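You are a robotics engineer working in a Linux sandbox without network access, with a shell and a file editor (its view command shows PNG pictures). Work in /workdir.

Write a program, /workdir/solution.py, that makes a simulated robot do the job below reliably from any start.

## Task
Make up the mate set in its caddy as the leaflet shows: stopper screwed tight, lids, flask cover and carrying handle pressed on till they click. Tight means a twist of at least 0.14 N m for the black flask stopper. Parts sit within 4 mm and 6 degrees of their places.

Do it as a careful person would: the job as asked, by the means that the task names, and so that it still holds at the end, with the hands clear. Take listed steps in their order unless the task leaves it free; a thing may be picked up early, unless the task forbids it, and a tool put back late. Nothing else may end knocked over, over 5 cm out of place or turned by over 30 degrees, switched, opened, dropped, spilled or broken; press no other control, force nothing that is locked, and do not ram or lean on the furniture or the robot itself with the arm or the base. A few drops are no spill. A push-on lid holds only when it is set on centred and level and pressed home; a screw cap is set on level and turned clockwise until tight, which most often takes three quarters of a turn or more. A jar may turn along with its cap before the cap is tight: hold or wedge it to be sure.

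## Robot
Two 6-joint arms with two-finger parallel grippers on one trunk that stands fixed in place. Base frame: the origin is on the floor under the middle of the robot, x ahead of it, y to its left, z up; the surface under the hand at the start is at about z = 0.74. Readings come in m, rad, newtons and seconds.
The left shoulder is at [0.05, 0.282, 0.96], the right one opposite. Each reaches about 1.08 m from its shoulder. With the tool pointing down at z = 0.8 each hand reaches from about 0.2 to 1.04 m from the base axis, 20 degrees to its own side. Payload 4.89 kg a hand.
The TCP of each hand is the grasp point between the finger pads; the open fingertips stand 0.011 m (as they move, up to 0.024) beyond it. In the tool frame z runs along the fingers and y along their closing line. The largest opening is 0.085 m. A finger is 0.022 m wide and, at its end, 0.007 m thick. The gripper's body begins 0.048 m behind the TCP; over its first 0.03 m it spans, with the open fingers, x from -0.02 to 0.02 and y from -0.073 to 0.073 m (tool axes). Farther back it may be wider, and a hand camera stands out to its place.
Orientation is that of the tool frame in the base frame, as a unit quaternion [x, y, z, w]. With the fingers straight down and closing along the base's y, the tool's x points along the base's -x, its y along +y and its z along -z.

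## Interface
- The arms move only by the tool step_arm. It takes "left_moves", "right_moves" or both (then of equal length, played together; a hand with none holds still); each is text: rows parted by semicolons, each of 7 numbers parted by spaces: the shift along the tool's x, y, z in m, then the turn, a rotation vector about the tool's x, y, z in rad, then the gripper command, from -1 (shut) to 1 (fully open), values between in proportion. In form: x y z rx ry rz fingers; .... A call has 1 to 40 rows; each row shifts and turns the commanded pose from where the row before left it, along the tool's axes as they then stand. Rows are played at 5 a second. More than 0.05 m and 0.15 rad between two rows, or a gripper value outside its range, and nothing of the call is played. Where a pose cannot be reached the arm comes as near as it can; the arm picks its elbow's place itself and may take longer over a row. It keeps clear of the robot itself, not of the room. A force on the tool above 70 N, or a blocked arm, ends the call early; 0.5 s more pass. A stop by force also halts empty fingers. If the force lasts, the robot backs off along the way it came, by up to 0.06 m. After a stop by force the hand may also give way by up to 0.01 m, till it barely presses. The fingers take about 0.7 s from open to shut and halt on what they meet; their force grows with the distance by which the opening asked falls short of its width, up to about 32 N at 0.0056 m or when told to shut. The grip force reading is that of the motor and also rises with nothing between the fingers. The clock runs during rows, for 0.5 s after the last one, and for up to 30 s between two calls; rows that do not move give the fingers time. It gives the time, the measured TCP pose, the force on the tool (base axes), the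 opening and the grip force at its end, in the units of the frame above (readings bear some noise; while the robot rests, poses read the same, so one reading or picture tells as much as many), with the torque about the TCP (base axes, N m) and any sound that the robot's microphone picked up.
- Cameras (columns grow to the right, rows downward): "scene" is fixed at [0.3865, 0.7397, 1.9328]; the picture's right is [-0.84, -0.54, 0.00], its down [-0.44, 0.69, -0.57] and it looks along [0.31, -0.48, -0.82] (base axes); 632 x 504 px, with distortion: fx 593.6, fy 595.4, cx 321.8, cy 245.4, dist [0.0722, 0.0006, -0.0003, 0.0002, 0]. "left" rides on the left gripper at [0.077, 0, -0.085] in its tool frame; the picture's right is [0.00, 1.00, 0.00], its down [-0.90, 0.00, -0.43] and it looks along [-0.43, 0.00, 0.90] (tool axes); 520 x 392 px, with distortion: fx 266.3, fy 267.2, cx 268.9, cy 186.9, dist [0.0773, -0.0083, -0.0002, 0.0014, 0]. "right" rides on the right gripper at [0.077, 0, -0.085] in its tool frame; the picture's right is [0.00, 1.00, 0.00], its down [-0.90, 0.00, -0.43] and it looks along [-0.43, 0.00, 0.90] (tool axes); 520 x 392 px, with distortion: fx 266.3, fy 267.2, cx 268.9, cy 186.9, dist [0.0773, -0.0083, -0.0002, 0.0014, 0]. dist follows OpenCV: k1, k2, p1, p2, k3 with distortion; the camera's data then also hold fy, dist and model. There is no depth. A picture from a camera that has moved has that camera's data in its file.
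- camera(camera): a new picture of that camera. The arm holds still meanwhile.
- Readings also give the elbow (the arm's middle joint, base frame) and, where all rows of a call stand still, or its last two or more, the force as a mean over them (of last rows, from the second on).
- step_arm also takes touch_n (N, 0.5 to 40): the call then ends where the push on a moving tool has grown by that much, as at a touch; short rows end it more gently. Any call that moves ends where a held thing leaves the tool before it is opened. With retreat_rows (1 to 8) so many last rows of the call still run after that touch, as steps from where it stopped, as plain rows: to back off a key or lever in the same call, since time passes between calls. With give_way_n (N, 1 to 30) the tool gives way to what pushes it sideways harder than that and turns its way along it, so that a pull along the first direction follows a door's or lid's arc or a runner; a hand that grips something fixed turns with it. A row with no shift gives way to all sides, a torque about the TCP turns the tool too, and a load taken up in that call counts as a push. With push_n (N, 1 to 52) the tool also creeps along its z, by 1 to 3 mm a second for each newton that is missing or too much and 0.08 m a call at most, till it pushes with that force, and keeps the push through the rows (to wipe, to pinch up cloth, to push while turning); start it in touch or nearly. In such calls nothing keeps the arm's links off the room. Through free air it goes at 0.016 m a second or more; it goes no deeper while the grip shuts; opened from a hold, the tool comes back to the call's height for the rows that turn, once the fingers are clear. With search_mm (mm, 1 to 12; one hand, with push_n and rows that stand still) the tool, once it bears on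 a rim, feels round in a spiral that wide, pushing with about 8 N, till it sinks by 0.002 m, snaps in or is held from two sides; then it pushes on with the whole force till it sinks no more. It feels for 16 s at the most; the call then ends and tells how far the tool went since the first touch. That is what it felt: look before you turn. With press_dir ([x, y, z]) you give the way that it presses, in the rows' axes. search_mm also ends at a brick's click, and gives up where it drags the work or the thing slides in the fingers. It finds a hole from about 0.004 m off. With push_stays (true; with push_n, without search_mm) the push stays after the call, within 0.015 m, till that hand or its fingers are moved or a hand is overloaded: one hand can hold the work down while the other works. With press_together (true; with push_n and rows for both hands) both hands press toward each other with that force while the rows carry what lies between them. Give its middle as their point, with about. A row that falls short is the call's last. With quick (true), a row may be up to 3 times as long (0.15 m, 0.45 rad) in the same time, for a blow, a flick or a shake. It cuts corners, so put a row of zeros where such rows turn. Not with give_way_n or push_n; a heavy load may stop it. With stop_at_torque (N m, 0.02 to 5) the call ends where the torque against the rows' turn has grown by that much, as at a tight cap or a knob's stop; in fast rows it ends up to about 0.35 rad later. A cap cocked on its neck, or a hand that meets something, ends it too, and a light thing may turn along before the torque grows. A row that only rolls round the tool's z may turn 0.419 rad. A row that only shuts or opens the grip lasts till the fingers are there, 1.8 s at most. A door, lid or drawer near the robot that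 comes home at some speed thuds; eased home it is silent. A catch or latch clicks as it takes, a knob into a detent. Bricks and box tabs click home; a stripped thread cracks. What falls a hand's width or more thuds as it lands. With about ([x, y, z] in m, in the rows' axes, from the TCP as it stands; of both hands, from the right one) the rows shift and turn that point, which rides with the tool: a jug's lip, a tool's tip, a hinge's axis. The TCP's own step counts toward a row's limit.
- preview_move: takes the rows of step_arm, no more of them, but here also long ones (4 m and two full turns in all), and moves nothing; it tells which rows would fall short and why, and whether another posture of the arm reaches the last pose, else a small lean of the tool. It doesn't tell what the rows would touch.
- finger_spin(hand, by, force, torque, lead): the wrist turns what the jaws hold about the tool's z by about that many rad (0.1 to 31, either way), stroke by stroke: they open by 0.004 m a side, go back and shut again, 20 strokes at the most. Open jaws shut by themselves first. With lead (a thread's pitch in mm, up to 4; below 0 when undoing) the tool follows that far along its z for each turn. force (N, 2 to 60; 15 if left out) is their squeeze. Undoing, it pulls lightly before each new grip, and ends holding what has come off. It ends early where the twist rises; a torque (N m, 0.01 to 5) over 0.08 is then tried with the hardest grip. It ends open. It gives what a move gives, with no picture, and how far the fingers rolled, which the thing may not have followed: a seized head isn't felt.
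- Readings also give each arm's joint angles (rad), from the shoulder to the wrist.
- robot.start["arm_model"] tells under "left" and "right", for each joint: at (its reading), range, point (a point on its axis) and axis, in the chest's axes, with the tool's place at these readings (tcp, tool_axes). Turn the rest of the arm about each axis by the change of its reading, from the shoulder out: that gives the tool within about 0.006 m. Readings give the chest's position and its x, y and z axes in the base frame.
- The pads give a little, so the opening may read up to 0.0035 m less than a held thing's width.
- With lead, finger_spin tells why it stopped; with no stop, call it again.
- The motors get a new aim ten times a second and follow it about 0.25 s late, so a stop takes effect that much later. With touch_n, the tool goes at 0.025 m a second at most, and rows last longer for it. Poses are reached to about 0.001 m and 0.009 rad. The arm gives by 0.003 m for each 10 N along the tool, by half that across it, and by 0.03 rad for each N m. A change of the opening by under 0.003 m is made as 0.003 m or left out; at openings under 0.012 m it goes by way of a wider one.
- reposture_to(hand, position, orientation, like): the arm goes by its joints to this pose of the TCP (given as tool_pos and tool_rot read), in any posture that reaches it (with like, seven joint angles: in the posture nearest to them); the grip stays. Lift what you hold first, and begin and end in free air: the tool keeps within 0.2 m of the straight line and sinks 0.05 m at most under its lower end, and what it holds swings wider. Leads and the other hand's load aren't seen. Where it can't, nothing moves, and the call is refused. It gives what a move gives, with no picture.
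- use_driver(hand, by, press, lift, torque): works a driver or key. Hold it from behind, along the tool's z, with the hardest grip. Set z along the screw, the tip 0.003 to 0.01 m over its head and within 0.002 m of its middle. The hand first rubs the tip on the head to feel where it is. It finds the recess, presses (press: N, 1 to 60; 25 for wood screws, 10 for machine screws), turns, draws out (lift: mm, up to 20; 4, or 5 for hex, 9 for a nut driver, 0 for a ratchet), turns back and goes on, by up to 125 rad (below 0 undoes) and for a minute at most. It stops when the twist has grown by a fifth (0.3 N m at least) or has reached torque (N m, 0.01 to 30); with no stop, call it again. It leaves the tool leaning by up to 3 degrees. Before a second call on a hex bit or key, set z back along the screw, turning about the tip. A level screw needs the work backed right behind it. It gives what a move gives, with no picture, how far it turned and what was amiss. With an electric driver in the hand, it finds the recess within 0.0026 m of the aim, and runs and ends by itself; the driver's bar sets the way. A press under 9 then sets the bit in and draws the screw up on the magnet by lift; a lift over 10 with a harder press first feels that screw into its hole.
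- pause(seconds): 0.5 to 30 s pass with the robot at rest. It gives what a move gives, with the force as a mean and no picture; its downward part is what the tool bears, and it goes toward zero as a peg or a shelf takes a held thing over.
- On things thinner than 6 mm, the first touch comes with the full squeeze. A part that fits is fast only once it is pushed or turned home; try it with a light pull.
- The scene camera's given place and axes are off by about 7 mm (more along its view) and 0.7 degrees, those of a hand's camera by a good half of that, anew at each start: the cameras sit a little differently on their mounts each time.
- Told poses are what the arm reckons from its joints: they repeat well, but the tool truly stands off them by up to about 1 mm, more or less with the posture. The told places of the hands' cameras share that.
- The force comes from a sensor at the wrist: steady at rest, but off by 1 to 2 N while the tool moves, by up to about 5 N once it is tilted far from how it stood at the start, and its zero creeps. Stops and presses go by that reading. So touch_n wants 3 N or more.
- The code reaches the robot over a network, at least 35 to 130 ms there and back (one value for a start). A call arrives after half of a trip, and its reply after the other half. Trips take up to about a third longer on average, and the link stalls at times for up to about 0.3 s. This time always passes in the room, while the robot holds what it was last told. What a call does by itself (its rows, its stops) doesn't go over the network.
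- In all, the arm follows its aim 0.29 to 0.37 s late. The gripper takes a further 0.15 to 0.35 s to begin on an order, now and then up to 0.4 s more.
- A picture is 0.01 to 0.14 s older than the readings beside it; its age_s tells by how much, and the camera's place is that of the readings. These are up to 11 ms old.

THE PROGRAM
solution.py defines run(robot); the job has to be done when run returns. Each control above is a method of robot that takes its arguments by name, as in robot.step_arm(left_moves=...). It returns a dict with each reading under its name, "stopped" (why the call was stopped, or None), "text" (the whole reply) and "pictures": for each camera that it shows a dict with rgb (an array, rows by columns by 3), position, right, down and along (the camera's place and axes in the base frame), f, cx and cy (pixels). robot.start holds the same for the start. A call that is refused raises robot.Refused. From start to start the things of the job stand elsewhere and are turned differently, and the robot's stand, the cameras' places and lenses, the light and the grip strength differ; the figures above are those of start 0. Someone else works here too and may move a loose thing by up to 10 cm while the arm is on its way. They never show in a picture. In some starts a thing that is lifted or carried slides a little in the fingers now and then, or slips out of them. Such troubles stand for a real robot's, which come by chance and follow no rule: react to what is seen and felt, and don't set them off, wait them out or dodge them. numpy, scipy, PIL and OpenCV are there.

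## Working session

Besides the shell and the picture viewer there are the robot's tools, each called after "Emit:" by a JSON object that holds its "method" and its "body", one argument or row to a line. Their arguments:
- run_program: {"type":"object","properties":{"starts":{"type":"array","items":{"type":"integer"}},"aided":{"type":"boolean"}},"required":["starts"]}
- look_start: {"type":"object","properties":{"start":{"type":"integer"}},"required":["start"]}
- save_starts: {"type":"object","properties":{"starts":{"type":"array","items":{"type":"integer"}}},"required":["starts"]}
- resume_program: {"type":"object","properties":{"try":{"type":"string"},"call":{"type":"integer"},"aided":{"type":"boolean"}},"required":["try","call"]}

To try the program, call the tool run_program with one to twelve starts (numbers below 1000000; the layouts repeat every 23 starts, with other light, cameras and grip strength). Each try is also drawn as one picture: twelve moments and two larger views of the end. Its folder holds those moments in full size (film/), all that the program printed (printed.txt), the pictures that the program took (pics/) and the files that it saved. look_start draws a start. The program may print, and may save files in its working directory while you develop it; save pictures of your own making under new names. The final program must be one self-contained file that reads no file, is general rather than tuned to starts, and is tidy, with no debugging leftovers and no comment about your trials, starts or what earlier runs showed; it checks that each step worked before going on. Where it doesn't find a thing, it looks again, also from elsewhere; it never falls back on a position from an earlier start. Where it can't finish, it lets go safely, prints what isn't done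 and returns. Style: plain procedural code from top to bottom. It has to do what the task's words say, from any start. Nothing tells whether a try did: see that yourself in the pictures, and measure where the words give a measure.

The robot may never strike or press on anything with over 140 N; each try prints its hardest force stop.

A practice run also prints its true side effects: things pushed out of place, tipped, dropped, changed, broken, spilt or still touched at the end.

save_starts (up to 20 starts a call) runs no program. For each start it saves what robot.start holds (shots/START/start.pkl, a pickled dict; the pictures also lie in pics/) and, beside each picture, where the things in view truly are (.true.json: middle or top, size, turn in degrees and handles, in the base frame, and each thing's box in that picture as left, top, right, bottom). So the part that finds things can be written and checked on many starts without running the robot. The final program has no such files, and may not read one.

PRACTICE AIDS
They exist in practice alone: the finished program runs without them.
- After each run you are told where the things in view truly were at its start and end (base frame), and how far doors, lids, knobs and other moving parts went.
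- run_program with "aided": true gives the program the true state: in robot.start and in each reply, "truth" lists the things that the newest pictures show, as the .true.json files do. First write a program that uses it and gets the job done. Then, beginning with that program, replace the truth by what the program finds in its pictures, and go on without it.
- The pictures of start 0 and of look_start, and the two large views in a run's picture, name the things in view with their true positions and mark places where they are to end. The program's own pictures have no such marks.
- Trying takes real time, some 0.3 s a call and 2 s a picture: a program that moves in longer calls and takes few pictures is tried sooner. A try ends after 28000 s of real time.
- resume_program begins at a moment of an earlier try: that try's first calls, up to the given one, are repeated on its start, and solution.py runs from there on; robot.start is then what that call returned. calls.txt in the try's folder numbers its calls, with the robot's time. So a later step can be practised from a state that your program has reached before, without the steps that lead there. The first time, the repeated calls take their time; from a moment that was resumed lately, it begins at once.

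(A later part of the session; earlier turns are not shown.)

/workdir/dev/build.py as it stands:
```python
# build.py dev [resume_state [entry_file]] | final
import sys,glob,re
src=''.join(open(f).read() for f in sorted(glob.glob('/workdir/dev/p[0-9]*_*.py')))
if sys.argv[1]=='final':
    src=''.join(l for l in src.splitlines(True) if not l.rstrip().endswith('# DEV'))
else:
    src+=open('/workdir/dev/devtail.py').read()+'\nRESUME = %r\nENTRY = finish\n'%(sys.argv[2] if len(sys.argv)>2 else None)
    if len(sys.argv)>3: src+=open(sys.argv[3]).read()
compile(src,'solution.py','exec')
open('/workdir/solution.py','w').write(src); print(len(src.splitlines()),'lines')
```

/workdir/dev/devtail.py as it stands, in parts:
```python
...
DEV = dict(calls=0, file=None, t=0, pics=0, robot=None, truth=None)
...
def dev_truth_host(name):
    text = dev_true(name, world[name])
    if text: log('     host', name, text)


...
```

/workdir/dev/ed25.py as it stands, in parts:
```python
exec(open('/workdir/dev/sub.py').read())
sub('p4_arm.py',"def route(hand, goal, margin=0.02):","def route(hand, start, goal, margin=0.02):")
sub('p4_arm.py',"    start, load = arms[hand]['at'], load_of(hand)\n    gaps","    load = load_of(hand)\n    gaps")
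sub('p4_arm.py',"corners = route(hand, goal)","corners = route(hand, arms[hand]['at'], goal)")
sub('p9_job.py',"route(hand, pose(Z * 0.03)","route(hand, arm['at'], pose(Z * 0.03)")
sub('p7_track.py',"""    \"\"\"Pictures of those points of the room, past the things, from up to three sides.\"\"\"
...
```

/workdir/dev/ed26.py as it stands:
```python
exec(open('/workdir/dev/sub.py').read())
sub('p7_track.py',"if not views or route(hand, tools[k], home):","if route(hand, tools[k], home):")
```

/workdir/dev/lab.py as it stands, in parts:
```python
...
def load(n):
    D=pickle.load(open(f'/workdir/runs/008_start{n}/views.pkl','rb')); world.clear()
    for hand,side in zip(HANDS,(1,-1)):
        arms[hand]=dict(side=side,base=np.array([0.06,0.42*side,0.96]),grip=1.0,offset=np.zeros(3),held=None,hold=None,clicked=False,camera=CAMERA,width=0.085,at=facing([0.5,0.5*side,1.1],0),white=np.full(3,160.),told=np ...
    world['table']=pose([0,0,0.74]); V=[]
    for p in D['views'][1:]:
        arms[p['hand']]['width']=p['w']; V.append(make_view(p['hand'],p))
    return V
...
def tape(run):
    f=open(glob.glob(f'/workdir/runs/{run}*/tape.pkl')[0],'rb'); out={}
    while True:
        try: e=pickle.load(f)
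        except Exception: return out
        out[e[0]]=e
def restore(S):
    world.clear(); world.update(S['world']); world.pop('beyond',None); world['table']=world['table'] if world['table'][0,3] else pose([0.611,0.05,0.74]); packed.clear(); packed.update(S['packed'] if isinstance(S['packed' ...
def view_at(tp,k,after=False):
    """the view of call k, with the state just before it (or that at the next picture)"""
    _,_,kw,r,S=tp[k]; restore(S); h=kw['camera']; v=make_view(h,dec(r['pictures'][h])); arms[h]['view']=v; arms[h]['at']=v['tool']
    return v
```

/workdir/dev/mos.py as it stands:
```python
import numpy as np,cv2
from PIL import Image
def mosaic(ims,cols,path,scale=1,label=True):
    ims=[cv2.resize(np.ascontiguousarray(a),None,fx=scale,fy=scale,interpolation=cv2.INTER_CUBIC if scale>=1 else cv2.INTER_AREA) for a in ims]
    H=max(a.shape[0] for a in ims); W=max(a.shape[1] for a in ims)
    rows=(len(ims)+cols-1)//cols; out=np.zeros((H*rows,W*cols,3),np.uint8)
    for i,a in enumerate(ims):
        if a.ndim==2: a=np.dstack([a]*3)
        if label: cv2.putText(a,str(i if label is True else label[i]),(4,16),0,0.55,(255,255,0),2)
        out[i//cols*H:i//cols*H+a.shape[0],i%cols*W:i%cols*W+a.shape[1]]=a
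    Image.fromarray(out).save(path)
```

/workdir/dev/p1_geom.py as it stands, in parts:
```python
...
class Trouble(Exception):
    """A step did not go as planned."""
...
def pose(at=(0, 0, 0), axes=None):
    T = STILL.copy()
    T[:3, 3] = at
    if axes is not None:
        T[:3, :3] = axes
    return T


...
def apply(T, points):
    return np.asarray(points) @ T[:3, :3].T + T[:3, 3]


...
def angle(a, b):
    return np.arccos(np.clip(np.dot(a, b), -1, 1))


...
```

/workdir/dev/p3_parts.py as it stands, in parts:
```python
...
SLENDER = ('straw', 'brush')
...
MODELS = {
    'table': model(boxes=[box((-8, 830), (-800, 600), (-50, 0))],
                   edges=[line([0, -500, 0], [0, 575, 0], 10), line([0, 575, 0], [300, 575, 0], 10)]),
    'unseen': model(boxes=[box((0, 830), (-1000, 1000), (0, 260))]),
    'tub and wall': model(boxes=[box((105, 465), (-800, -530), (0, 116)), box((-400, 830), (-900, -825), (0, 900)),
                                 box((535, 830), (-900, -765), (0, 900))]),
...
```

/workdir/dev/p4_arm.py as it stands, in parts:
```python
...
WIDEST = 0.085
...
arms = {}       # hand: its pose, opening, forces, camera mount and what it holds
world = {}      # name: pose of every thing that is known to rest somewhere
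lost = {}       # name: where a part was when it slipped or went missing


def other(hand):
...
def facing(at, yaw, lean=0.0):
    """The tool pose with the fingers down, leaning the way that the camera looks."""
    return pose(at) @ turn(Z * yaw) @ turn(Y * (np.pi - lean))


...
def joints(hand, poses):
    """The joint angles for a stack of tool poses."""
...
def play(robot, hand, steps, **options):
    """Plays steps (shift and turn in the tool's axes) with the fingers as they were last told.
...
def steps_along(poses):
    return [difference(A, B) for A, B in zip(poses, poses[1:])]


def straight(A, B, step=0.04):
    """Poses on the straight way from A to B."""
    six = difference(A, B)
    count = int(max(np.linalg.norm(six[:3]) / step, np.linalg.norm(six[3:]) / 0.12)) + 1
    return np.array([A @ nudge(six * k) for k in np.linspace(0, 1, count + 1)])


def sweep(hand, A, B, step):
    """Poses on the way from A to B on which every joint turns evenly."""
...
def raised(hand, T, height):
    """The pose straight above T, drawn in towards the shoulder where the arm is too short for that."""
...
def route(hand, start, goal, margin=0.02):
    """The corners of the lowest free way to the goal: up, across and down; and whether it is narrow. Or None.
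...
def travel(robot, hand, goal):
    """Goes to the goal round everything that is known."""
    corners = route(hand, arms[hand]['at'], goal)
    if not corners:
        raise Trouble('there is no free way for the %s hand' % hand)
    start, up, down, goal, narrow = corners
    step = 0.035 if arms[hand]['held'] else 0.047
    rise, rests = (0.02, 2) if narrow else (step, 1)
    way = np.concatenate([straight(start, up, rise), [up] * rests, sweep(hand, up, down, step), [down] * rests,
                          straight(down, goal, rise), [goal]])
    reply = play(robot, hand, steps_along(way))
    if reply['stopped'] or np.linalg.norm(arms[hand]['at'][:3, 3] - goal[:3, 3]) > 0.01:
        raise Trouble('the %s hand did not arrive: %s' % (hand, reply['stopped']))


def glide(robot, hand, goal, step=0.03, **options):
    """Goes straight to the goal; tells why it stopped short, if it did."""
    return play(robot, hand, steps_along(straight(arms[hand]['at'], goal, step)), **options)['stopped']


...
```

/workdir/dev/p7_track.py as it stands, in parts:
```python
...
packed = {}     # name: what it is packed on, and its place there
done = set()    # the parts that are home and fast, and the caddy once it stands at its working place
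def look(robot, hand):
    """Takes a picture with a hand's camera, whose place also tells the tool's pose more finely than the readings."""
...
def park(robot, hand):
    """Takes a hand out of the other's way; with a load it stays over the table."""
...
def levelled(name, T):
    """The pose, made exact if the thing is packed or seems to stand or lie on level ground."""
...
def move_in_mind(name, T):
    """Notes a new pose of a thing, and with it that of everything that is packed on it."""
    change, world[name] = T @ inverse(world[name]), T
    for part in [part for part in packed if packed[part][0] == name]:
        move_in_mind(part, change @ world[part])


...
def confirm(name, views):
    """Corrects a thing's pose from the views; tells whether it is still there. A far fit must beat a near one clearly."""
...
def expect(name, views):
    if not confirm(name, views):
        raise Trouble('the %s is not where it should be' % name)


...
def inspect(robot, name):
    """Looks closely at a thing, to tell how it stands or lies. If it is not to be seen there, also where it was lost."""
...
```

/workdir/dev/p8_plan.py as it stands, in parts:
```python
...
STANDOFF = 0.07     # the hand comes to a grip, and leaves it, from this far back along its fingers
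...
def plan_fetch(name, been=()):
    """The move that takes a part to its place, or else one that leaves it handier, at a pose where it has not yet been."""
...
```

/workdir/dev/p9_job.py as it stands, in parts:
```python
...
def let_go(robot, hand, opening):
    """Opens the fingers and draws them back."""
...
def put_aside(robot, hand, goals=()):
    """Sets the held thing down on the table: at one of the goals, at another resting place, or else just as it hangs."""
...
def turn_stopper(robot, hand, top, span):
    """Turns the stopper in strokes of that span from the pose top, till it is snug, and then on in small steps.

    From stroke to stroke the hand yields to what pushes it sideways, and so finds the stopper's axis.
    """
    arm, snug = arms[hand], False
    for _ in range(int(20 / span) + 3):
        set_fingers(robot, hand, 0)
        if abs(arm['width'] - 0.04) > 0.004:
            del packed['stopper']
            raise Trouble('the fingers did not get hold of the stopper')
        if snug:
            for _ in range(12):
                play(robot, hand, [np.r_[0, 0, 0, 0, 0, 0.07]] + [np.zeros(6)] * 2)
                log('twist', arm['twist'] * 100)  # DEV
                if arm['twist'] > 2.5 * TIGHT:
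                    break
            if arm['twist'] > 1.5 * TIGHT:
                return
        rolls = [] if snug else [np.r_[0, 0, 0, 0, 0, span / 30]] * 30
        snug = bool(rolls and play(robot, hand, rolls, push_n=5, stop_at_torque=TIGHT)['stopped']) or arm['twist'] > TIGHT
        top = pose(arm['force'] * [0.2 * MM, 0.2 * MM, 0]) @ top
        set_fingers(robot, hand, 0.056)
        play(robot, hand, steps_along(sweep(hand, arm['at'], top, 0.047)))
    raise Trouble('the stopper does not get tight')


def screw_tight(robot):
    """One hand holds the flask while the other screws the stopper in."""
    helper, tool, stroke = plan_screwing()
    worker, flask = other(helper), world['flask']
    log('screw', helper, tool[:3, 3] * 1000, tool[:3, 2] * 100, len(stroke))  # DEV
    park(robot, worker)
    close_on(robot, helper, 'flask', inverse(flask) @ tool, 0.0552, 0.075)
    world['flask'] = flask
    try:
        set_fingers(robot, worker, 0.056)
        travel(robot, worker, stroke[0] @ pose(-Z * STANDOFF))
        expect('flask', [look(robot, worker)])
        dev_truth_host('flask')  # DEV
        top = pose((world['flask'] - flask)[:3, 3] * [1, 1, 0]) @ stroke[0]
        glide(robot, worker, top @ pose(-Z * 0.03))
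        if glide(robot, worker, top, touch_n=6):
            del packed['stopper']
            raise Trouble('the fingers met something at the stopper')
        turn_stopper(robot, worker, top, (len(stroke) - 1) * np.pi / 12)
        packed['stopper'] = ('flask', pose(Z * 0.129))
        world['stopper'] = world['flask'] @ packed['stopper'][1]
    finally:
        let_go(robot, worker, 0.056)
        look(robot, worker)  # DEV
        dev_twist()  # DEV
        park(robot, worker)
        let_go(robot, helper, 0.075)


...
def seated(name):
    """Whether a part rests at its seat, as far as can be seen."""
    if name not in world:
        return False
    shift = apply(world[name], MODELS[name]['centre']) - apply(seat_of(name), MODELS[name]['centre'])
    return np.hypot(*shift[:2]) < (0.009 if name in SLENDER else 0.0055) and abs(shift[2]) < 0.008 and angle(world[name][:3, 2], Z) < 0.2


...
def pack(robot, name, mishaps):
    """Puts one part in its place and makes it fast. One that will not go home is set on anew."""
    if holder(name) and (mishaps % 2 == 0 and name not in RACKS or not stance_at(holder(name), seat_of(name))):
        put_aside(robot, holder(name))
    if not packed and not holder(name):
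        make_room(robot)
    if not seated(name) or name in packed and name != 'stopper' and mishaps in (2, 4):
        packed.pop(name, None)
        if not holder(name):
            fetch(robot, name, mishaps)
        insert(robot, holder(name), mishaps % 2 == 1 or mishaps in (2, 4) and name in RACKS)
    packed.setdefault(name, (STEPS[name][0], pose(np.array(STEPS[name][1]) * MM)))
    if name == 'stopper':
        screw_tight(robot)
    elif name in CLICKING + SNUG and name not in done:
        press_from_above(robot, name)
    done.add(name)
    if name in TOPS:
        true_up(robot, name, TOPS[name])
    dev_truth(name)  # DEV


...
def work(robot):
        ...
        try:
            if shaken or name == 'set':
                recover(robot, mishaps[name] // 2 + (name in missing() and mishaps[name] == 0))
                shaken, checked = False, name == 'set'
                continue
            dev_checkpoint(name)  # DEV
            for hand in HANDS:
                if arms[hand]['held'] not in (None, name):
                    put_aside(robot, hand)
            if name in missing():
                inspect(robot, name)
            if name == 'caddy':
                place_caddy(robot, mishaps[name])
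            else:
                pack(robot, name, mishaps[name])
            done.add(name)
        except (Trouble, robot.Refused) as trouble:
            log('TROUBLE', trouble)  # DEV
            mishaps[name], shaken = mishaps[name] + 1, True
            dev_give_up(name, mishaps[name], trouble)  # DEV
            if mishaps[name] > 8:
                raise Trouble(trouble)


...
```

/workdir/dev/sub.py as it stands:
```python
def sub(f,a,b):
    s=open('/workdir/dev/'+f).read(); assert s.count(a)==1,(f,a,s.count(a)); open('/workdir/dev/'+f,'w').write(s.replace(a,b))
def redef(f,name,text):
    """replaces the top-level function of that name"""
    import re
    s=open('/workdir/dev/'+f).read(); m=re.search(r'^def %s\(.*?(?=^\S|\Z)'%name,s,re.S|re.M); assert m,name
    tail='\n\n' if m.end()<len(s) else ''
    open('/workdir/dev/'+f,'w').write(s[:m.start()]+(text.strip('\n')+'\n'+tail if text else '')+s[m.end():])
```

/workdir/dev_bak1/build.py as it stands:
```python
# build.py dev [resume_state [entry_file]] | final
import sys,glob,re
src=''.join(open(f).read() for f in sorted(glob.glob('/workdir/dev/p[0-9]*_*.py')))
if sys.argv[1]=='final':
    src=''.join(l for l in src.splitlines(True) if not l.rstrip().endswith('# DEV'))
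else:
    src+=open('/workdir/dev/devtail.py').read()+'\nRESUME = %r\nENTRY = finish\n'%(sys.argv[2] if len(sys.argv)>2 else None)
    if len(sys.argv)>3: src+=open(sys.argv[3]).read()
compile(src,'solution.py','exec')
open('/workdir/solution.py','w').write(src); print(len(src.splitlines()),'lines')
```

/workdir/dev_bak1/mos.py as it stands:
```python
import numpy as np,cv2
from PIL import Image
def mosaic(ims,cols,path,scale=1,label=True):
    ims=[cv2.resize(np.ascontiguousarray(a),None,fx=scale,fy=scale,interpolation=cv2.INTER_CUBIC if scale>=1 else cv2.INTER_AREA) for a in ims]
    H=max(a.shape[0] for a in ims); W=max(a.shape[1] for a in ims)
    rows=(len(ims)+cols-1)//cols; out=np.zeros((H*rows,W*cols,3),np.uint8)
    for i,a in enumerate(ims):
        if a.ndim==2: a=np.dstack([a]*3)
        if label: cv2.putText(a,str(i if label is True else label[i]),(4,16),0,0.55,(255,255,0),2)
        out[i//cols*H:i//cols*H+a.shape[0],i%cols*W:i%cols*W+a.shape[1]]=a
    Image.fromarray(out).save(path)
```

```bash
cd /workdir/dev; cat > ed27.py <<'E'
exec(open('/workdir/dev/sub.py').read())
sub('p9_job.py',"""    world['flask'] = flask
    try:""","""    across = arms[helper]['at'][:3, 1]
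    move_in_mind('flask', pose(across * (across @ (world['flask'] - flask)[:3, 3])) @ flask)
    try:""")
sub('p9_job.py',"""        expect('flask', [look(robot, worker)])
        dev_truth_host('flask')  # DEV
        top = pose((world['flask'] - flask)[:3, 3] * [1, 1, 0]) @ stroke[0]
""","""        views = [look(robot, worker)]
        seen = next((name for name in ('flask', 'stopper') if confirm(name, views)), 'flask')
        dev_truth_host('flask')  # DEV
        top = pose((world[seen] - flask)[:3, 3] * [1, 1, 0]) @ stroke[0]
""")
sub('p9_job.py',"""            del packed['stopper']
            raise Trouble('the fingers did not get hold of the stopper')""","""            raise Trouble('the fingers did not get hold of the stopper')""")
sub('p9_job.py',"""            del packed['stopper']
            raise Trouble('the fingers met something at the stopper')""","""            raise Trouble('the fingers met something at the stopper')""")
sub('p9_job.py',"""    return np.hypot(*shift[:2]) < (0.009 if name in SLENDER else 0.0055) and abs(shift[2]) < 0.008 and angle(world[name][:3, 2], Z) < 0.2
""","""    aside, over = (0.015, 0.0045) if name == 'stopper' else (0.009 if name in SLENDER else 0.0055, 0.008)
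    return np.hypot(*shift[:2]) < aside and -0.008 < shift[2] < over and angle(world[name][:3, 2], Z) < 0.2
""")
sub('p9_job.py',"""    \"\"\"Puts one part in its place and makes it fast. One that will not go home is set on anew.\"\"\"
""","""    \"\"\"Puts one part in its place and makes it fast.

    One that will not go home is set on anew; but never a stopper that sits in the neck, for it would lift the flask.
    \"\"\"
""")
sub('p9_job.py',"""    if not seated(name) or name in packed and name != 'stopper' and mishaps in (2, 4):
""","""    if name == 'stopper' and mishaps and seated(name):
        packed.pop(name, None)
        inspect(robot, name)
    if not seated(name) or name in packed and mishaps in (2, 4):
""")
sub('p4_arm.py',"""    \"\"\"Goes to the goal round everything that is known.\"\"\"""","""    \"\"\"Goes to the goal round everything that is known. A hand that was held up feels its way from then on.\"\"\"""")
sub('p4_arm.py',"""    reply = play(robot, hand, steps_along(way))
    if reply['stopped'] or np.linalg.norm(arms[hand]['at'][:3, 3] - goal[:3, 3]) > 0.01:
""","""    reply = play(robot, hand, steps_along(way), **({'touch_n': 15} if hand in wary else {}))
    if reply['stopped'] or np.linalg.norm(arms[hand]['at'][:3, 3] - goal[:3, 3]) > 0.01:
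        wary.add(hand)
""")
sub('p4_arm.py',"""lost = {}       # name: where a part was when it slipped or went missing
""","""lost = {}       # name: where a part was when it slipped or went missing
wary = set()    # the hands that have been held up on their way during the present step
""")
sub('p9_job.py',"""                pack(robot, name, mishaps[name])
            done.add(name)
""","""                pack(robot, name, mishaps[name])
            done.add(name)
            wary.clear()
""")
sub('p9_job.py',"""                put_aside(robot, hand)
            park(robot, hand)
""","""                put_aside(robot, hand)
        with contextlib.suppress(Trouble, robot.Refused):
            if arms[hand]['held'] and glide(robot, hand, pose(-Z * 0.35) @ arms[hand]['at'], 0.004, touch_n=5):
                let_go(robot, hand, WIDEST)
            park(robot, hand)
""")
E
python ed27.py; sed -n '/^def screw_tight/,/^# -----/p' p9_job.py; grep -E "^TROUBLE" ../runs/0{28,29,3?}_*/log.txt | cut -d: -f2- | sed -E 's/(the (divider|pourer)) [123]/\1/' | cut -c1-70 | sort | uniq -c | sort -rn
```

```text
def screw_tight(robot):
    """One hand holds the flask while the other screws the stopper in."""
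    helper, tool, stroke = plan_screwing()
    worker, flask = other(helper), world['flask']
    log('screw', helper, tool[:3, 3] * 1000, tool[:3, 2] * 100, len(stroke))  # DEV
    park(robot, worker)
    close_on(robot, helper, 'flask', inverse(flask) @ tool, 0.0552, 0.075)
    across = arms[helper]['at'][:3, 1]
    move_in_mind('flask', pose(across * (across @ (world['flask'] - flask)[:3, 3])) @ flask)
    try:
        set_fingers(robot, worker, 0.056)
        travel(robot, worker, stroke[0] @ pose(-Z * STANDOFF))
        views = [look(robot, worker)]
        seen = next((name for name in ('flask', 'stopper') if confirm(name, views)), 'flask')
        dev_truth_host('flask')  # DEV
        top = pose((world[seen] - flask)[:3, 3] * [1, 1, 0]) @ stroke[0]
        glide(robot, worker, top @ pose(-Z * 0.03))
        if glide(robot, worker, top, touch_n=6):
            raise Trouble('the fingers met something at the stopper')
        turn_stopper(robot, worker, top, (len(stroke) - 1) * np.pi / 12)
        packed['stopper'] = ('flask', pose(Z * 0.129))
        world['stopper'] = world['flask'] @ packed['stopper'][1]
    finally:
        let_go(robot, worker, 0.056)
        look(robot, worker)  # DEV
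        dev_twist()  # DEV
        park(robot, worker)
        let_go(robot, helper, 0.075)


# ---------------------------------------------------------------- the job
     20 TROUBLE the divider slipped out of the fingers
     18 TROUBLE there is no way to grip the divider
     12 TROUBLE the straw slipped out of the fingers
     12 TROUBLE the pourer slipped out of the fingers
     12 TROUBLE the brush slipped out of the fingers
     10 TROUBLE the red lid is not to be seen
     10 TROUBLE the flask slipped out of the fingers
      9 TROUBLE the handle slipped out of the fingers
      9 TROUBLE the green tin slipped out of the fingers
      8 TROUBLE the red tin slipped out of the fingers
      8 TROUBLE the mate slipped out of the fingers
      8 TROUBLE the cover slipped out of the fingers
      7 TROUBLE there is no free way for the right hand
      7 TROUBLE the red lid slipped out of the fingers
      6 TROUBLE the stopper slipped out of the fingers
      6 TROUBLE the red tin is not where it should be
      5 TROUBLE there is no way to grip the red lid
      5 TROUBLE the stopper is not to be seen
      5 TROUBLE the green lid slipped out of the fingers
      4 TROUBLE there is no way to grip the green tin
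      4 TROUBLE the right hand did not arrive: stopped in row 13 (right hand):
      4 TROUBLE the red tin is not to be seen
      4 TROUBLE the handle does not sit in its place
      4 TROUBLE the flask is not to be seen
      3 TROUBLE there is no way to grip the straw
      3 TROUBLE there is no way to grip the handle
      3 TROUBLE the fingers did not get hold of the divider
      2 TROUBLE the red lid is not where it should be
      2 TROUBLE the pourer does not sit in the fingers as it was taken
      2 TROUBLE the pourer does not go in
      2 TROUBLE the green lid does not go in
      2 TROUBLE the fingers did not get hold of the straw
      2 TROUBLE the fingers did not get hold of the stopper
      2 TROUBLE the fingers did not get hold of the mate
      2 TROUBLE the fingers did not get hold of the green lid
      2 TROUBLE the brush is not to be seen
      1 TROUBLE the stopper does not sit in the fingers as it was taken
      1 TROUBLE the right hand did not arrive: stopped in row 22 (right hand):
      1 TROUBLE the red lid does not go in
      1 TROUBLE the pourer is not to be seen
      1 TROUBLE the mate is not where it should be
      1 TROUBLE the handle is not where it should be
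      1 TROUBLE the green tin is not where it should be
      1 TROUBLE the green tin is not to be seen
      1 TROUBLE the flask is not where it should be
      1 TROUBLE the flask does not sit in the fingers as it was taken
      1 TROUBLE the fingers did not get hold of the handle
      1 TROUBLE the cover is not where it should be
      1 TROUBLE the cover does not go in
      1 TROUBLE the caddy slipped out of the fingers
      1 TROUBLE the caddy is not where it should be
```

```bash
cd /workdir/dev; sed -n '/==== green tin call 171/,/TROUBLE/p' ../runs/036_start192/log.txt | cut -c1-150; cat > x90.py <<'E'
exec(open('/workdir/dev/lab.py').read())
S=pickle.load(open('/workdir/runs/036_start192/state_171.pkl','rb')); restore(S); name='green tin'
tp=tape('036_start192'); ks=[k for k in tp if 171<k<185 and tp[k][1]=='camera']; print(ks)
v=view_at(tp,ks[2]); 
world[name]=levelled(name,world[name])
print(apply(world[name],MODELS[name]['centre'])*1000,world[name][:3,2])
plan=plan_fetch(name,[world[name]]); hand=plan['hand']; print(hand,plan['room'],plan['opening'])
arms[hand]['width']=plan['opening']; arms['left']['at']=facing([0.5,0.5,1.1],0)
goal=world[name]@plan['take']@pose(-Z*STANDOFF); start=arms[hand]['at']
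print(goal[:3,3]*1000,goal[:3,2],goal[:3,0],joints(hand,goal),joints(hand,start))
gaps=functools.partial(clearance,hand,width=arms[hand]['width'],load=None,slack=0.045)
print(gaps(np.array([start,goal]))*1000, route(hand,start,goal) is not None)
for height in np.arange(max(min(start[2,3],goal[2,3]),0.94),1.3,0.06):
    up,down=raised(hand,start,height),raised(hand,goal,height)
    legs=(straight(start,up,0.01),sweep(hand,up,down,0.02),straight(down,goal,0.01))
    print(round(height,2),[round(gaps(l).min()*1000,1) for l in legs], gaps(legs[2])[::2]*1000)
E
python x90.py
```

```text
==== green tin call 171 t 397
#174 pic right
#176 pic right
#178 pic right
  inspect green tin [0. 0. 0.] [0. 0. 0.] n287 e59 w60 c95
     rest green tin [ 936.9 -293.5  778.6] 
plan green tin right pitch 65 lean 25/65 roll -102/-58 open 79/79 room 3.5/12.0 to [ 850. -305.  751.]
TROUBLE there is no free way for the right hand
[174, 176, 178, 184]
[ 936.9 -294.8  778.6] [ 0. -1. -0.]
right (np.float64(0.004026081601330139), np.float64(0.012010633614512281)) 0.0792
[ 943.4 -331.3  852.9] [-0.1  0.4 -0.9] [ 0.  -0.9 -0.4] [-0.2  1.2  0.4  1.4  1.2 -1.8] [0.1 1.  0.8 1.9 1.9 1.1]
[40.   4.7] False
0.94 [np.float64(40.0), np.float64(13.3), np.float64(-6.9)] [13.3 -1.3 -6.9  1.5  6.1]
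1.0 [np.float64(40.0), np.float64(40.0), np.float64(-6.5)] [40.  40.  34.2 17.5  2.7 -6.4 -3.1  7.2  4.7]
1.06 [np.float64(40.0), np.float64(40.0), np.float64(-7.0)] [40.  40.  40.  40.  40.  36.4 19.1  3.5 -6.6 -3.9  8.4  4.7]
1.12 [np.float64(40.0), np.float64(40.0), np.float64(-7.1)] [40.  40.  40.  40.  40.  40.  40.  40.  40.  25.4  9.3 -3.7 -7.1  2.2  6.8]
1.18 [np.float64(40.0), np.float64(40.0), np.float64(-7.6)] [40.  40.  40.  40.  40.  40.  40.  40.  40.  40.  40.  40.  32.4 15.8  1.1 -7.6 -3.5  9.5  4.7]
1.24 [np.float64(40.0), np.float64(40.0), np.float64(-7.9)] [40.  40.  40.  40.  40.  40.  40.  40.  40.  40.  40.  40.  40.  40.  40.  39.2 23.   7.3 -5.  -7.3  2.5  7.4]
1.3 [np.float64(40.0), np.float64(40.0), np.float64(-8.4)] [40.  40.  40.  40.  40.  40.  40.  40.  40.  40.  40.  40.  40.  40.  40.  40.  40.  40.  40.  33.7 20.3  5.3 -6.1 -7.3  2.9  7.7]
```

```bash
cd /workdir/dev; cat e_one.py; sed -n '/^class Spy/,$p' devtail.py; cp ../runs/036_start191/state_282.pkl state.pkl
```

```text
def ENTRY(robot):
    global dev_checkpoint
    first, old = undone()[0], dev_checkpoint
    def dev_checkpoint(name):
        if first in done: raise KeyboardInterrupt
        old(name)
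    try: finish(robot)
    except KeyboardInterrupt: print('did', first)
class Spy:
    def __init__(self, robot):
        self.robot, self.start, self.Refused = robot, robot.start, robot.Refused
        self.tape = open('tape.pkl', 'wb')
        self.save('start', {}, robot.start)

    def save(self, name, kw, reply):
        r = dict(reply)
        r['pictures'] = {c: dict(p, rgb=cv2.imencode('.png', p['rgb'])[1]) for c, p in (reply.get('pictures') or {}).items()} if name in ('camera', 'start') else {}
        pickle.dump((DEV['calls'], name, kw, r, dev_state() if name == 'camera' else None), self.tape); self.tape.flush()

    def __getattr__(self, name):
        def call(**kw):
            DEV['calls'] += 1
            dropped = name == 'step_arm' and dev_drop(kw)
            try:
                reply = getattr(self.robot, name)(**kw)
                if dropped:
                    reply = dict(reply, stopped='the held thing left the tool')
            except self.robot.Refused as e:
                log('#%d REFUSED' % DEV['calls'], name, str(e)); raise
            self.save(name, kw, reply)
            DEV['t'] = reply.get('t', DEV['t'])
            if name == 'camera':
                log('#%d pic %s' % (DEV['calls'], kw['camera']))
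                DEV['truth'] = reply.get('truth')
                return reply
            hand = kw.get('hand') or ('left' if 'left_moves' in kw else 'right')
            opts = {k: v for k, v in kw.items() if not k.endswith('_moves') and k not in ('press_dir', 'hand')}
            extra = [l for l in reply['text'].split('\n') if l and not l.startswith(('left_', 'right_', 't:', 'chest', 'truth')) and 'joints allow' not in l and not l.startswith(('hardest press', 'stops so far'))]
            extra = [l.split('; the commanded')[0].replace('the force on the tool changed by as much as was asked', 'touch').replace('stopped in row', 'stop').replace(' (left hand)', '').replace(' (right hand)', '') for l in extra]
            if opts or extra or reply['stopped']:
                log('#%d t%.0f %s %s' % (DEV['calls'], DEV['t'], name[:4], hand[0]), opts, 'F', np.array(reply[hand + '_force']),
                    'M', np.array(reply[hand + '_moment']) * 100, 'w%.1f' % (reply[hand + '_gripper_width'] * 1000), ' | '.join(extra)[:400])
            return reply
        return call


real_run = run


def run(robot):
    DEV['file'] = open('log.txt', 'w')
    t0 = time.process_time()
    try:
        if RESUME:
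            S = pickle.load(open(RESUME, 'rb'))
            world.update(S['world']); packed.update(S['packed']); arms.update(S['arms']); DEV['calls'] = S['calls']
            for k, v in S['extra'].items():
                globals()[k].clear(); (globals()[k].update if isinstance(v, (dict, set)) else globals()[k].extend)(v)
            for a in arms.values():
                a.setdefault('clicked', False)
            spy = Spy(robot)
            if 'left_tool_pos' in robot.start:
                note_readings(robot.start, HANDS)
            for h in HANDS:
                look(spy, h)
            ENTRY(spy)
        else:
            real_run(Spy(robot))
    except Exception:
        log(traceback.format_exc()); print(traceback.format_exc()[-500:])
    log('END t %.0f cpu %.0f' % (DEV['t'], time.process_time() - t0))
    print('t %.0f cpu %.0f packed %d troubles %d' % (DEV['t'], time.process_time() - t0, len(packed), open('log.txt').read().count('TROUBLE')))
```

```bash
cd /workdir/dev; cat > e_stop.py <<'E'

def ENTRY(robot):
    pack(robot, 'stopper', 1)
    print(seated('stopper'), world['stopper'][:3, 3] * 1000, world['flask'][:3, 3] * 1000)
E
python build.py dev /workdir/dev/state.pkl e_stop.py
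```

```text
2377 lines
```

Emit:
{"method": "resume_program", "body": {
  "try": "036_start191",
  "call": 282,
  "aided": true
}}

```text
start 191: the program ran to its end; ended at 765 s after 49 calls; force stops 0; side effects: none; picture: runs/037_start191/film.png
truly, at the start (base frame, m): mate caddy middle [0.845, 0.097, 0.768], turned 27.0 degrees; caddy divider middle [0.873, 0.33, 0.784], turned -3.0 degrees; caddy divider middle [0.918, 0.328, 0.784], turned -3.0 degrees; caddy divider middle [0.963, 0.325, 0.784], turned -3.0 degrees; slim blue flask middle [0.875, 0.444, 0.822], turned -179.0 degrees; small wooden mate middle [0.762, 0.316, 0.791], turned 166.0 degrees; steel mate straw middle [0.979, 0.419, 0.826], turned -93.0 degrees; straw brush middle [0.982, 0.479, 0.813], turned -93.0 degrees; green yerba tin middle [1.017, -0.022, 0.769], turned 9.0 degrees; white pourer middle [0.911, -0.16, 0.764], turned -180.0 degrees; red sugar tin middle [1.005, -0.228, 0.789], turned -109.0 degrees; white pourer middle [0.844, -0.236, 0.764], turned 139.0 degrees; black flask stopper middle [0.743, 0.408, 0.766], turned -13.0 degrees; steel flask cover middle [0.882, 0.549, 0.767], turned 134.0 degrees; green tin lid middle [0.727, -0.084, 0.764], turned 33.0 degrees; red tin lid middle [0.711, -0.251, 0.767], turned 135.0 degrees
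truly, at the end (base frame, m): mate caddy middle [0.782, 0.074, 0.768], turned 108.0 degrees; caddy divider middle [0.793, 0.007, 0.781], turned -72.0 degrees; caddy divider middle [0.772, 0.071, 0.781], turned -73.0 degrees; caddy divider middle [0.752, 0.136, 0.781], turned -72.0 degrees; slim blue flask middle [0.806, -0.024, 0.819], turned 141.0 degrees; small wooden mate middle [0.741, 0.169, 0.788], turned 107.0 degrees; steel mate straw middle [0.979, 0.419, 0.826], turned -93.0 degrees; straw brush middle [0.982, 0.479, 0.814], turned -93.0 degrees; green yerba tin middle [0.783, 0.04, 0.786], turned -163.0 degrees; white pourer middle [0.911, -0.16, 0.764], turned -180.0 degrees; red sugar tin middle [0.763, 0.103, 0.786], turned -13.0 degrees; white pourer middle [0.844, -0.236, 0.764], turned 139.0 degrees; black flask stopper middle [0.806, -0.024, 0.892], turned -50.0 degrees; steel flask cover middle [0.882, 0.549, 0.767], turned 134.0 degrees; green tin lid middle [0.727, -0.084, 0.764], turned 33.0 degrees; red tin lid middle [0.711, -0.251, 0.767], turned 135.0 degrees
True [806.2 -22.9 877.4] [806.2 -22.9 748.4]
t 765 cpu 3 packed 8 troubles 0
```

```bash
cd /workdir/dev; grep -E "^(twist|width|screw|TROUBLE)|near (flask|stopper)|far (flask|stopper)|inspect" ../runs/037_start191/log.txt | cut -c1-120; python build.py dev; cp p*.py ../backup/
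```

```text
  inspect stopper [0. 0. 0.] [0. 0. 0.] n193 e51 w48 c83
screw left [803.  -27.6 841.4] [ 85.5 -44.4 -26.7] 15
  far flask [ 8.8 -0.   0. ] [-0.  0.  0.] n79 e72 w50 c89
  near flask [ 0.3 -0.1  0.1] [-0.  0.  0.] n125 e59 w50 c85
width 54.9 55.2
  near flask [1.3 1.1 0. ] [-0. -0. -0.] n65 e55 w48 c58
twist 21.0
twist 25.0
twist 25.0
twist 72.0
2373 lines
```

Emit:
{"method": "run_program", "body": {
  "starts": [173,174,176,177,178,180,182,214]
}}

```text
start 173: the program ran to its end; ended at 1157 s after 544 calls; force stops 0; side effects: none; picture: runs/038_start173/film.png
truly, at the start (base frame, m): mate caddy middle [0.84, 0.091, 0.768], turned -146.0 degrees; caddy divider middle [0.855, 0.334, 0.784], turned 1.0 degrees; caddy divider middle [0.9, 0.335, 0.784], turned 1.0 degrees; caddy divider middle [0.945, 0.336, 0.784], turned 1.0 degrees; slim blue flask middle [0.879, 0.516, 0.822], turned -22.0 degrees; small wooden mate middle [0.746, 0.357, 0.791], turned -49.0 degrees; steel mate straw middle [0.952, 0.432, 0.826], turned -89.0 degrees; straw brush middle [0.951, 0.492, 0.813], turned -89.0 degrees; green yerba tin middle [0.922, -0.123, 0.789], turned 51.0 degrees; white pourer middle [0.756, -0.107, 0.764], turned -61.0 degrees; red sugar tin middle [0.982, -0.254, 0.789], turned 119.0 degrees; white pourer middle [0.825, -0.24, 0.764], turned -90.0 degrees; black flask stopper middle [0.674, 0.518, 0.758], turned -55.0 degrees; steel flask cover middle [0.789, 0.495, 0.771], turned -155.0 degrees; green tin lid middle [0.655, -0.117, 0.765], turned -49.0 degrees; red tin lid middle [0.661, -0.241, 0.767], turned 112.0 degrees
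truly, at the end (base frame, m): mate caddy middle [0.7, 0.078, 0.768], turned -81.0 degrees; caddy divider middle [0.701, 0.147, 0.781], turned -81.0 degrees; caddy divider middle [0.711, 0.079, 0.781], turned -81.0 degrees; caddy divider middle [0.722, 0.012, 0.781], turned -81.0 degrees; slim blue flask middle [0.694, 0.179, 0.819], turned -46.0 degrees; small wooden mate middle [0.727, -0.022, 0.788], turned -130.0 degrees; steel mate straw middle [0.65, 0.138, 0.821], turned -12.0 degrees; straw brush middle [0.672, 0.005, 0.808], turned 126.0 degrees; red sugar tin middle [0.717, 0.045, 0.786], turned 90.0 degrees; steel flask cover middle [0.694, 0.179, 0.894], turned -175.0 degrees; green tin lid middle [0.706, 0.114, 0.831], turned 37.0 degrees; red tin lid middle [0.717, 0.045, 0.831], turned 109.0 degrees; carrying handle middle [0.711, 0.079, 0.864], turned 99.0 degrees
The set is made up.
t 1157 cpu 67 packed 16 troubles 0

start 174: the program ran to its end; ended at 1350 s after 595 calls; force stops 0; side effects: none; picture: runs/038_start174/film.png
truly, at the start (base frame, m): mate caddy middle [0.818, 0.163, 0.768], turned -10.0 degrees; caddy divider middle [0.83, 0.38, 0.784], turned 0.0 degrees; caddy divider middle [0.875, 0.38, 0.784], turned 0.0 degrees; caddy divider middle [0.92, 0.38, 0.784], turned 0.0 degrees; slim blue flask middle [0.83, 0.499, 0.822], turned 78.0 degrees; small wooden mate middle [0.744, 0.343, 0.791], turned 45.0 degrees; steel mate straw middle [0.93, 0.475, 0.826], turned -90.0 degrees; straw brush middle [0.93, 0.535, 0.813], turned -90.0 degrees; green yerba tin middle [0.91, -0.054, 0.789], turned -133.0 degrees; white pourer middle [0.777, -0.08, 0.764], turned 129.0 degrees; red sugar tin middle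 [0.952, -0.174, 0.789], turned -139.0 degrees; white pourer middle [0.864, -0.21, 0.764], turned -6.0 degrees; black flask stopper middle [0.73, 0.455, 0.767], turned 180.0 degrees; steel flask cover middle [0.979, 0.415, 0.767], turned -63.0 degrees; green tin lid middle [0.656, -0.098, 0.767], turned 167.0 degrees; red tin lid middle [0.661, -0.212, 0.767], turned 90.0 degrees
truly, at the end (base frame, m): mate caddy middle [0.691, 0.12, 0.768], turned 90.0 degrees; caddy divider middle [0.681, 0.052, 0.781], turned -90.0 degrees; caddy divider middle [0.681, 0.12, 0.781], turned -90.0 degrees; caddy divider middle [0.68, 0.187, 0.781], turned -90.0 degrees; slim blue flask middle [0.68, 0.017, 0.819], turned 42.0 degrees; small wooden mate middle [0.68, 0.223, 0.788], turned 33.0 degrees; steel mate straw middle [0.731, 0.051, 0.821], turned -79.0 degrees; straw brush middle [0.73, 0.188, 0.808], turned -101.0 degrees; green yerba tin middle [0.682, 0.084, 0.786], turned 97.0 degrees; red sugar tin middle [0.683, 0.155, 0.786], turned 79.0 degrees; steel flask cover middle [0.68, 0.017, 0.894], turned 106.0 degrees; green tin lid middle [0.682, 0.084, 0.831], turned 131.0 degrees; red tin lid middle [0.683, 0.155, 0.831], turned 76.0 degrees; carrying handle middle [0.681, 0.12, 0.864], turned 90.0 degrees
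The set is made up.
t 1350 cpu 86 packed 16 troubles 1

start 176: the program ran to its end; ended at 1187 s after 557 calls; force stops 0; side effects: none; picture: runs/038_start176/film.png
truly, at the start (base frame, m): mate caddy middle [0.857, -0.086, 0.768], turned 6.0 degrees; caddy divider middle [0.815, 0.185, 0.784], turned 2.0 degrees; caddy divider middle [0.86, 0.186, 0.784], turned 2.0 degrees; caddy divider middle [0.905, 0.188, 0.784], turned 2.0 degrees; slim blue flask middle [0.802, 0.324, 0.822], turned -8.0 degrees; small wooden mate middle [0.72, 0.165, 0.791], turned 56.0 degrees; steel mate straw middle [0.911, 0.283, 0.826], turned -88.0 degrees; straw brush middle [0.909, 0.343, 0.813], turned -88.0 degrees; green yerba tin middle [1.01, -0.313, 0.784], turned -131.0 degrees; white pourer middle [0.874, -0.253, 0.764], turned 140.0 degrees; red sugar tin middle [0.956, -0.413, 0.789], turned 178.0 degrees; white pourer middle [0.846, -0.38, 0.764], turned 140.0 degrees; black flask stopper middle [0.731, 0.294, 0.765], turned 28.0 degrees; steel flask cover middle [0.693, 0.391, 0.768], turned -19.0 degrees; green tin lid middle [0.745, -0.232, 0.765], turned -137.0 degrees; red tin lid middle [0.7, -0.359, 0.769], turned 21.0 degrees
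truly, at the end (base frame, m): mate caddy middle [0.722, -0.044, 0.768], turned 73.0 degrees; caddy divider middle [0.692, -0.106, 0.781], turned -106.0 degrees; caddy divider middle [0.712, -0.041, 0.781], turned -107.0 degrees; caddy divider middle [0.731, 0.024, 0.781], turned -106.0 degrees; slim blue flask middle [0.684, -0.139, 0.819], turned -38.0 degrees; small wooden mate middle [0.741, 0.057, 0.788], turned -29.0 degrees; steel mate straw middle [0.74, -0.121, 0.821], turned -67.0 degrees; straw brush middle [0.78, 0.01, 0.808], turned -99.0 degrees; green yerba tin middle [0.701, -0.075, 0.786], turned 131.0 degrees; red sugar tin middle [0.722, -0.009, 0.786], turned -45.0 degrees; steel flask cover middle [0.684, -0.139, 0.894], turned -140.0 degrees; green tin lid middle [0.701, -0.075, 0.831], turned 61.0 degrees; red tin lid middle [0.722, -0.009, 0.831], turned 68.0 degrees; carrying handle middle [0.712, -0.041, 0.864], turned 73.0 degrees
The set is made up.
t 1187 cpu 69 packed 16 troubles 1

start 177: the program ran to its end; ended at 1060 s after 500 calls; force stops 0; side effects: none; picture: runs/038_start177/film.png
truly, at the start (base frame, m): mate caddy middle [0.822, -0.066, 0.768], turned -4.0 degrees; caddy divider middle [0.83, 0.18, 0.784], turned 0.0 degrees; caddy divider middle [0.875, 0.18, 0.784], turned 0.0 degrees; caddy divider middle [0.92, 0.18, 0.784], turned 0.0 degrees; slim blue flask middle [0.854, 0.27, 0.822], turned 21.0 degrees; small wooden mate middle [0.735, 0.137, 0.791], turned -104.0 degrees; steel mate straw middle [0.93, 0.275, 0.826], turned -90.0 degrees; straw brush middle [0.93, 0.335, 0.813], turned -90.0 degrees; green yerba tin middle [0.892, -0.348, 0.789], turned 87.0 degrees; white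 pourer middle [0.852, -0.252, 0.764], turned -161.0 degrees; red sugar tin middle [1.01, -0.27, 0.784], turned -169.0 degrees; white pourer middle [0.825, -0.39, 0.764], turned -90.0 degrees; black flask stopper middle [0.761, 0.321, 0.765], turned -15.0 degrees; steel flask cover middle [0.671, 0.347, 0.769], turned -45.0 degrees; green tin lid middle [0.729, -0.314, 0.769], turned -78.0 degrees; red tin lid middle [0.74, -0.39, 0.769], turned 180.0 degrees
truly, at the end (base frame, m): mate caddy middle [0.73, -0.075, 0.768], turned 73.0 degrees; caddy divider middle [0.7, -0.137, 0.781], turned -107.0 degrees; caddy divider middle [0.719, -0.072, 0.781], turned -107.0 degrees; caddy divider middle [0.741, -0.007, 0.781], turned -108.0 degrees; slim blue flask middle [0.689, -0.168, 0.819], turned -23.0 degrees; small wooden mate middle [0.75, 0.025, 0.788], turned 166.0 degrees; steel mate straw middle [0.746, -0.151, 0.821], turned -37.0 degrees; straw brush middle [0.788, -0.022, 0.808], turned -99.0 degrees; green yerba tin middle [0.711, -0.104, 0.786], turned 162.0 degrees; red sugar tin middle [0.732, -0.039, 0.786], turned -80.0 degrees; steel flask cover middle [0.689, -0.168, 0.894], turned -114.0 degrees; green tin lid middle [0.711, -0.104, 0.831], turned -36.0 degrees; red tin lid middle [0.732, -0.039, 0.831], turned -72.0 degrees; carrying handle middle [0.72, -0.072, 0.864], turned 73.0 degrees
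The set is made up.
t 1060 cpu 57 packed 16 troubles 0

start 178: the program ran to its end; ended at 1278 s after 583 calls; force stops 0; side effects: none; picture: runs/038_start178/film.png
truly, at the start (base frame, m): mate caddy middle [0.795, 0.007, 0.768], turned 9.0 degrees; caddy divider middle [0.83, 0.226, 0.784], turned 0.0 degrees; caddy divider middle [0.875, 0.226, 0.784], turned 0.0 degrees; caddy divider middle [0.92, 0.226, 0.784], turned 0.0 degrees; slim blue flask middle [0.846, 0.409, 0.822], turned -168.0 degrees; small wooden mate middle [0.745, 0.185, 0.791], turned -77.0 degrees; steel mate straw middle [0.93, 0.321, 0.826], turned -90.0 degrees; straw brush middle [0.93, 0.381, 0.813], turned -90.0 degrees; green yerba tin middle [0.891, -0.208, 0.789], turned -122.0 degrees; white pourer middle [1.01, -0.198, 0.758], turned 75.0 degrees; red sugar tin middle [1.021, -0.33, 0.783], turned -17.0 degrees; white pourer middle [0.825, -0.34, 0.764], turned -90.0 degrees; black flask stopper middle [0.794, 0.313, 0.765], turned 5.0 degrees; steel flask cover middle [0.675, 0.443, 0.766], turned -18.0 degrees; green tin lid middle [0.703, -0.233, 0.769], turned -84.0 degrees; red tin lid middle [0.657, -0.338, 0.766], turned -101.0 degrees
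truly, at the end (base frame, m): mate caddy middle [0.73, -0.019, 0.768], turned -98.0 degrees; caddy divider middle [0.73, -0.088, 0.781], turned -98.0 degrees; small wooden mate middle [0.726, -0.12, 0.788], turned -168.0 degrees; straw brush middle [0.682, -0.08, 0.808], turned -98.0 degrees; red sugar tin middle [0.737, -0.054, 0.786], turned -145.0 degrees; red tin lid middle [0.737, -0.054, 0.831], turned -29.0 degrees; carrying handle middle [0.741, -0.02, 0.864], turned 82.0 degrees
The set is made up.
t 1278 cpu 73 packed 16 troubles 1

start 180: the program ran to its end; ended at 1225 s after 591 calls; force stops 0; side effects: none; picture: runs/038_start180/film.png
truly, at the start (base frame, m): mate caddy middle [0.846, 0.021, 0.768], turned -170.0 degrees; caddy divider middle [0.832, 0.174, 0.784], turned 2.0 degrees; caddy divider middle [0.877, 0.176, 0.784], turned 2.0 degrees; caddy divider middle [0.922, 0.177, 0.784], turned 2.0 degrees; slim blue flask middle [0.815, 0.341, 0.822], turned -40.0 degrees; small wooden mate middle [0.729, 0.166, 0.791], turned 173.0 degrees; steel mate straw middle [0.929, 0.273, 0.826], turned -88.0 degrees; straw brush middle [0.927, 0.333, 0.813], turned -88.0 degrees; green yerba tin middle [0.861, -0.305, 0.789], turned 175.0 degrees; white pourer middle [1.002, -0.379, 0.761], turned 70.0 degrees; red sugar tin middle [0.832, -0.414, 0.789], turned -93.0 degrees; white pourer middle [1.001, -0.275, 0.761], turned -107.0 degrees; black flask stopper middle [0.651, 0.252, 0.754], turned -74.0 degrees; steel flask cover middle [0.726, 0.336, 0.771], turned -76.0 degrees; green tin lid middle [0.709, -0.253, 0.769], turned 18.0 degrees; red tin lid middle [0.738, -0.356, 0.769], turned -38.0 degrees
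truly, at the end (base frame, m): mate caddy middle [0.723, -0.047, 0.768], turned -107.0 degrees; caddy divider middle [0.754, 0.015, 0.781], turned -107.0 degrees; caddy divider middle [0.734, -0.05, 0.781], turned -107.0 degrees; caddy divider middle [0.714, -0.115, 0.781], turned -106.0 degrees; slim blue flask middle [0.763, 0.048, 0.819], turned -54.0 degrees; small wooden mate middle [0.704, -0.148, 0.788], turned 76.0 degrees; steel mate straw middle [0.705, 0.03, 0.821], turned -91.0 degrees; straw brush middle [0.666, -0.101, 0.808], turned -93.0 degrees; green yerba tin middle [0.743, -0.018, 0.786], turned -108.0 degrees; red sugar tin middle [0.723, -0.082, 0.786], turned 48.0 degrees; steel flask cover middle [0.763, 0.048, 0.894], turned -94.0 degrees; green tin lid middle [0.743, -0.018, 0.831], turned 11.0 degrees; red tin lid middle [0.723, -0.082, 0.831], turned 16.0 degrees; carrying handle middle [0.733, -0.05, 0.864], turned 73.0 degrees
The set is made up.
t 1225 cpu 79 packed 16 troubles 1

start 182: the program ran to its end; ended at 1306 s after 590 calls; force stops 0; side effects: none; picture: runs/038_start182/film.png
truly, at the start (base frame, m): mate caddy middle [0.82, 0.075, 0.768], turned 35.0 degrees; caddy divider middle [0.83, 0.28, 0.784], turned 0.0 degrees; caddy divider middle [0.875, 0.28, 0.784], turned 0.0 degrees; caddy divider middle [0.92, 0.28, 0.784], turned 0.0 degrees; slim blue flask middle [0.821, 0.568, 0.767], turned -178.0 degrees; small wooden mate middle [0.745, 0.277, 0.791], turned -90.0 degrees; steel mate straw middle [0.93, 0.375, 0.826], turned -90.0 degrees; straw brush middle [0.93, 0.435, 0.814], turned -90.0 degrees; green yerba tin middle [0.91, -0.195, 0.789], turned -90.0 degrees; white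 pourer middle [0.816, -0.137, 0.76], turned 64.0 degrees; red sugar tin middle [1.012, -0.208, 0.784], turned -76.0 degrees; white pourer middle [0.918, -0.288, 0.764], turned -166.0 degrees; black flask stopper middle [0.643, 0.412, 0.76], turned 86.0 degrees; steel flask cover middle [0.934, 0.499, 0.767], turned 1.0 degrees; green tin lid middle [0.681, -0.145, 0.765], turned 136.0 degrees; red tin lid middle [0.723, -0.278, 0.769], turned 153.0 degrees
truly, at the end (base frame, m): mate caddy middle [0.753, 0.053, 0.768], turned 99.0 degrees; caddy divider middle [0.753, -0.016, 0.781], turned -81.0 degrees; caddy divider middle [0.743, 0.051, 0.781], turned -81.0 degrees; caddy divider middle [0.732, 0.118, 0.781], turned -81.0 degrees; slim blue flask middle [0.757, -0.05, 0.819], turned 98.0 degrees; small wooden mate middle [0.727, 0.152, 0.788], turned -156.0 degrees; steel mate straw middle [0.802, -0.009, 0.821], turned -54.0 degrees; straw brush middle [0.781, 0.126, 0.808], turned -82.0 degrees; red sugar tin middle [0.739, 0.085, 0.786], turned 50.0 degrees; steel flask cover middle [0.757, -0.05, 0.894], turned 49.0 degrees; green tin lid middle [0.749, 0.017, 0.831], turned 96.0 degrees; red tin lid middle [0.739, 0.085, 0.831], turned -138.0 degrees; carrying handle middle [0.742, 0.051, 0.864], turned 99.0 degrees
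The set is made up.
t 1306 cpu 83 packed 16 troubles 1

start 214: the program ran to its end; ended at 1107 s after 515 calls; force stops 0; side effects: none; picture: runs/038_start214/film.png
truly, at the start (base frame, m): mate caddy middle [0.845, 0.097, 0.768], turned 27.0 degrees; caddy divider middle [0.873, 0.33, 0.784], turned -3.0 degrees; caddy divider middle [0.918, 0.328, 0.784], turned -3.0 degrees; caddy divider middle [0.963, 0.325, 0.784], turned -3.0 degrees; slim blue flask middle [0.875, 0.444, 0.822], turned -179.0 degrees; small wooden mate middle [0.762, 0.316, 0.791], turned 166.0 degrees; steel mate straw middle [0.979, 0.419, 0.826], turned -93.0 degrees; straw brush middle [0.982, 0.479, 0.813], turned -93.0 degrees; green yerba tin middle [1.017, -0.022, 0.769], turned 9.0 degrees; white pourer middle [0.911, -0.16, 0.764], turned -180.0 degrees; red sugar tin middle [1.005, -0.228, 0.789], turned -109.0 degrees; white pourer middle [0.844, -0.236, 0.764], turned 139.0 degrees; black flask stopper middle [0.743, 0.408, 0.766], turned -13.0 degrees; steel flask cover middle [0.882, 0.549, 0.767], turned 134.0 degrees; green tin lid middle [0.727, -0.084, 0.764], turned 33.0 degrees; red tin lid middle [0.711, -0.251, 0.767], turned 135.0 degrees
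truly, at the end (base frame, m): mate caddy middle [0.782, 0.062, 0.768], turned 107.0 degrees; caddy divider middle [0.793, -0.006, 0.781], turned -73.0 degrees; caddy divider middle [0.772, 0.06, 0.781], turned -73.0 degrees; caddy divider middle [0.752, 0.124, 0.781], turned -73.0 degrees; slim blue flask middle [0.803, -0.038, 0.819], turned 154.0 degrees; small wooden mate middle [0.742, 0.156, 0.788], turned 101.0 degrees; steel mate straw middle [0.84, 0.008, 0.821], turned -172.0 degrees; straw brush middle [0.799, 0.139, 0.808], turned 132.0 degrees; red sugar tin middle [0.764, 0.092, 0.786], turned -9.0 degrees; steel flask cover middle [0.803, -0.038, 0.894], turned 29.0 degrees; green tin lid middle [0.783, 0.028, 0.831], turned -66.0 degrees; red tin lid middle [0.764, 0.092, 0.831], turned 121.0 degrees; carrying handle middle [0.772, 0.059, 0.864], turned 107.0 degrees
The set is made up.
t 1107 cpu 62 packed 16 troubles 0
```

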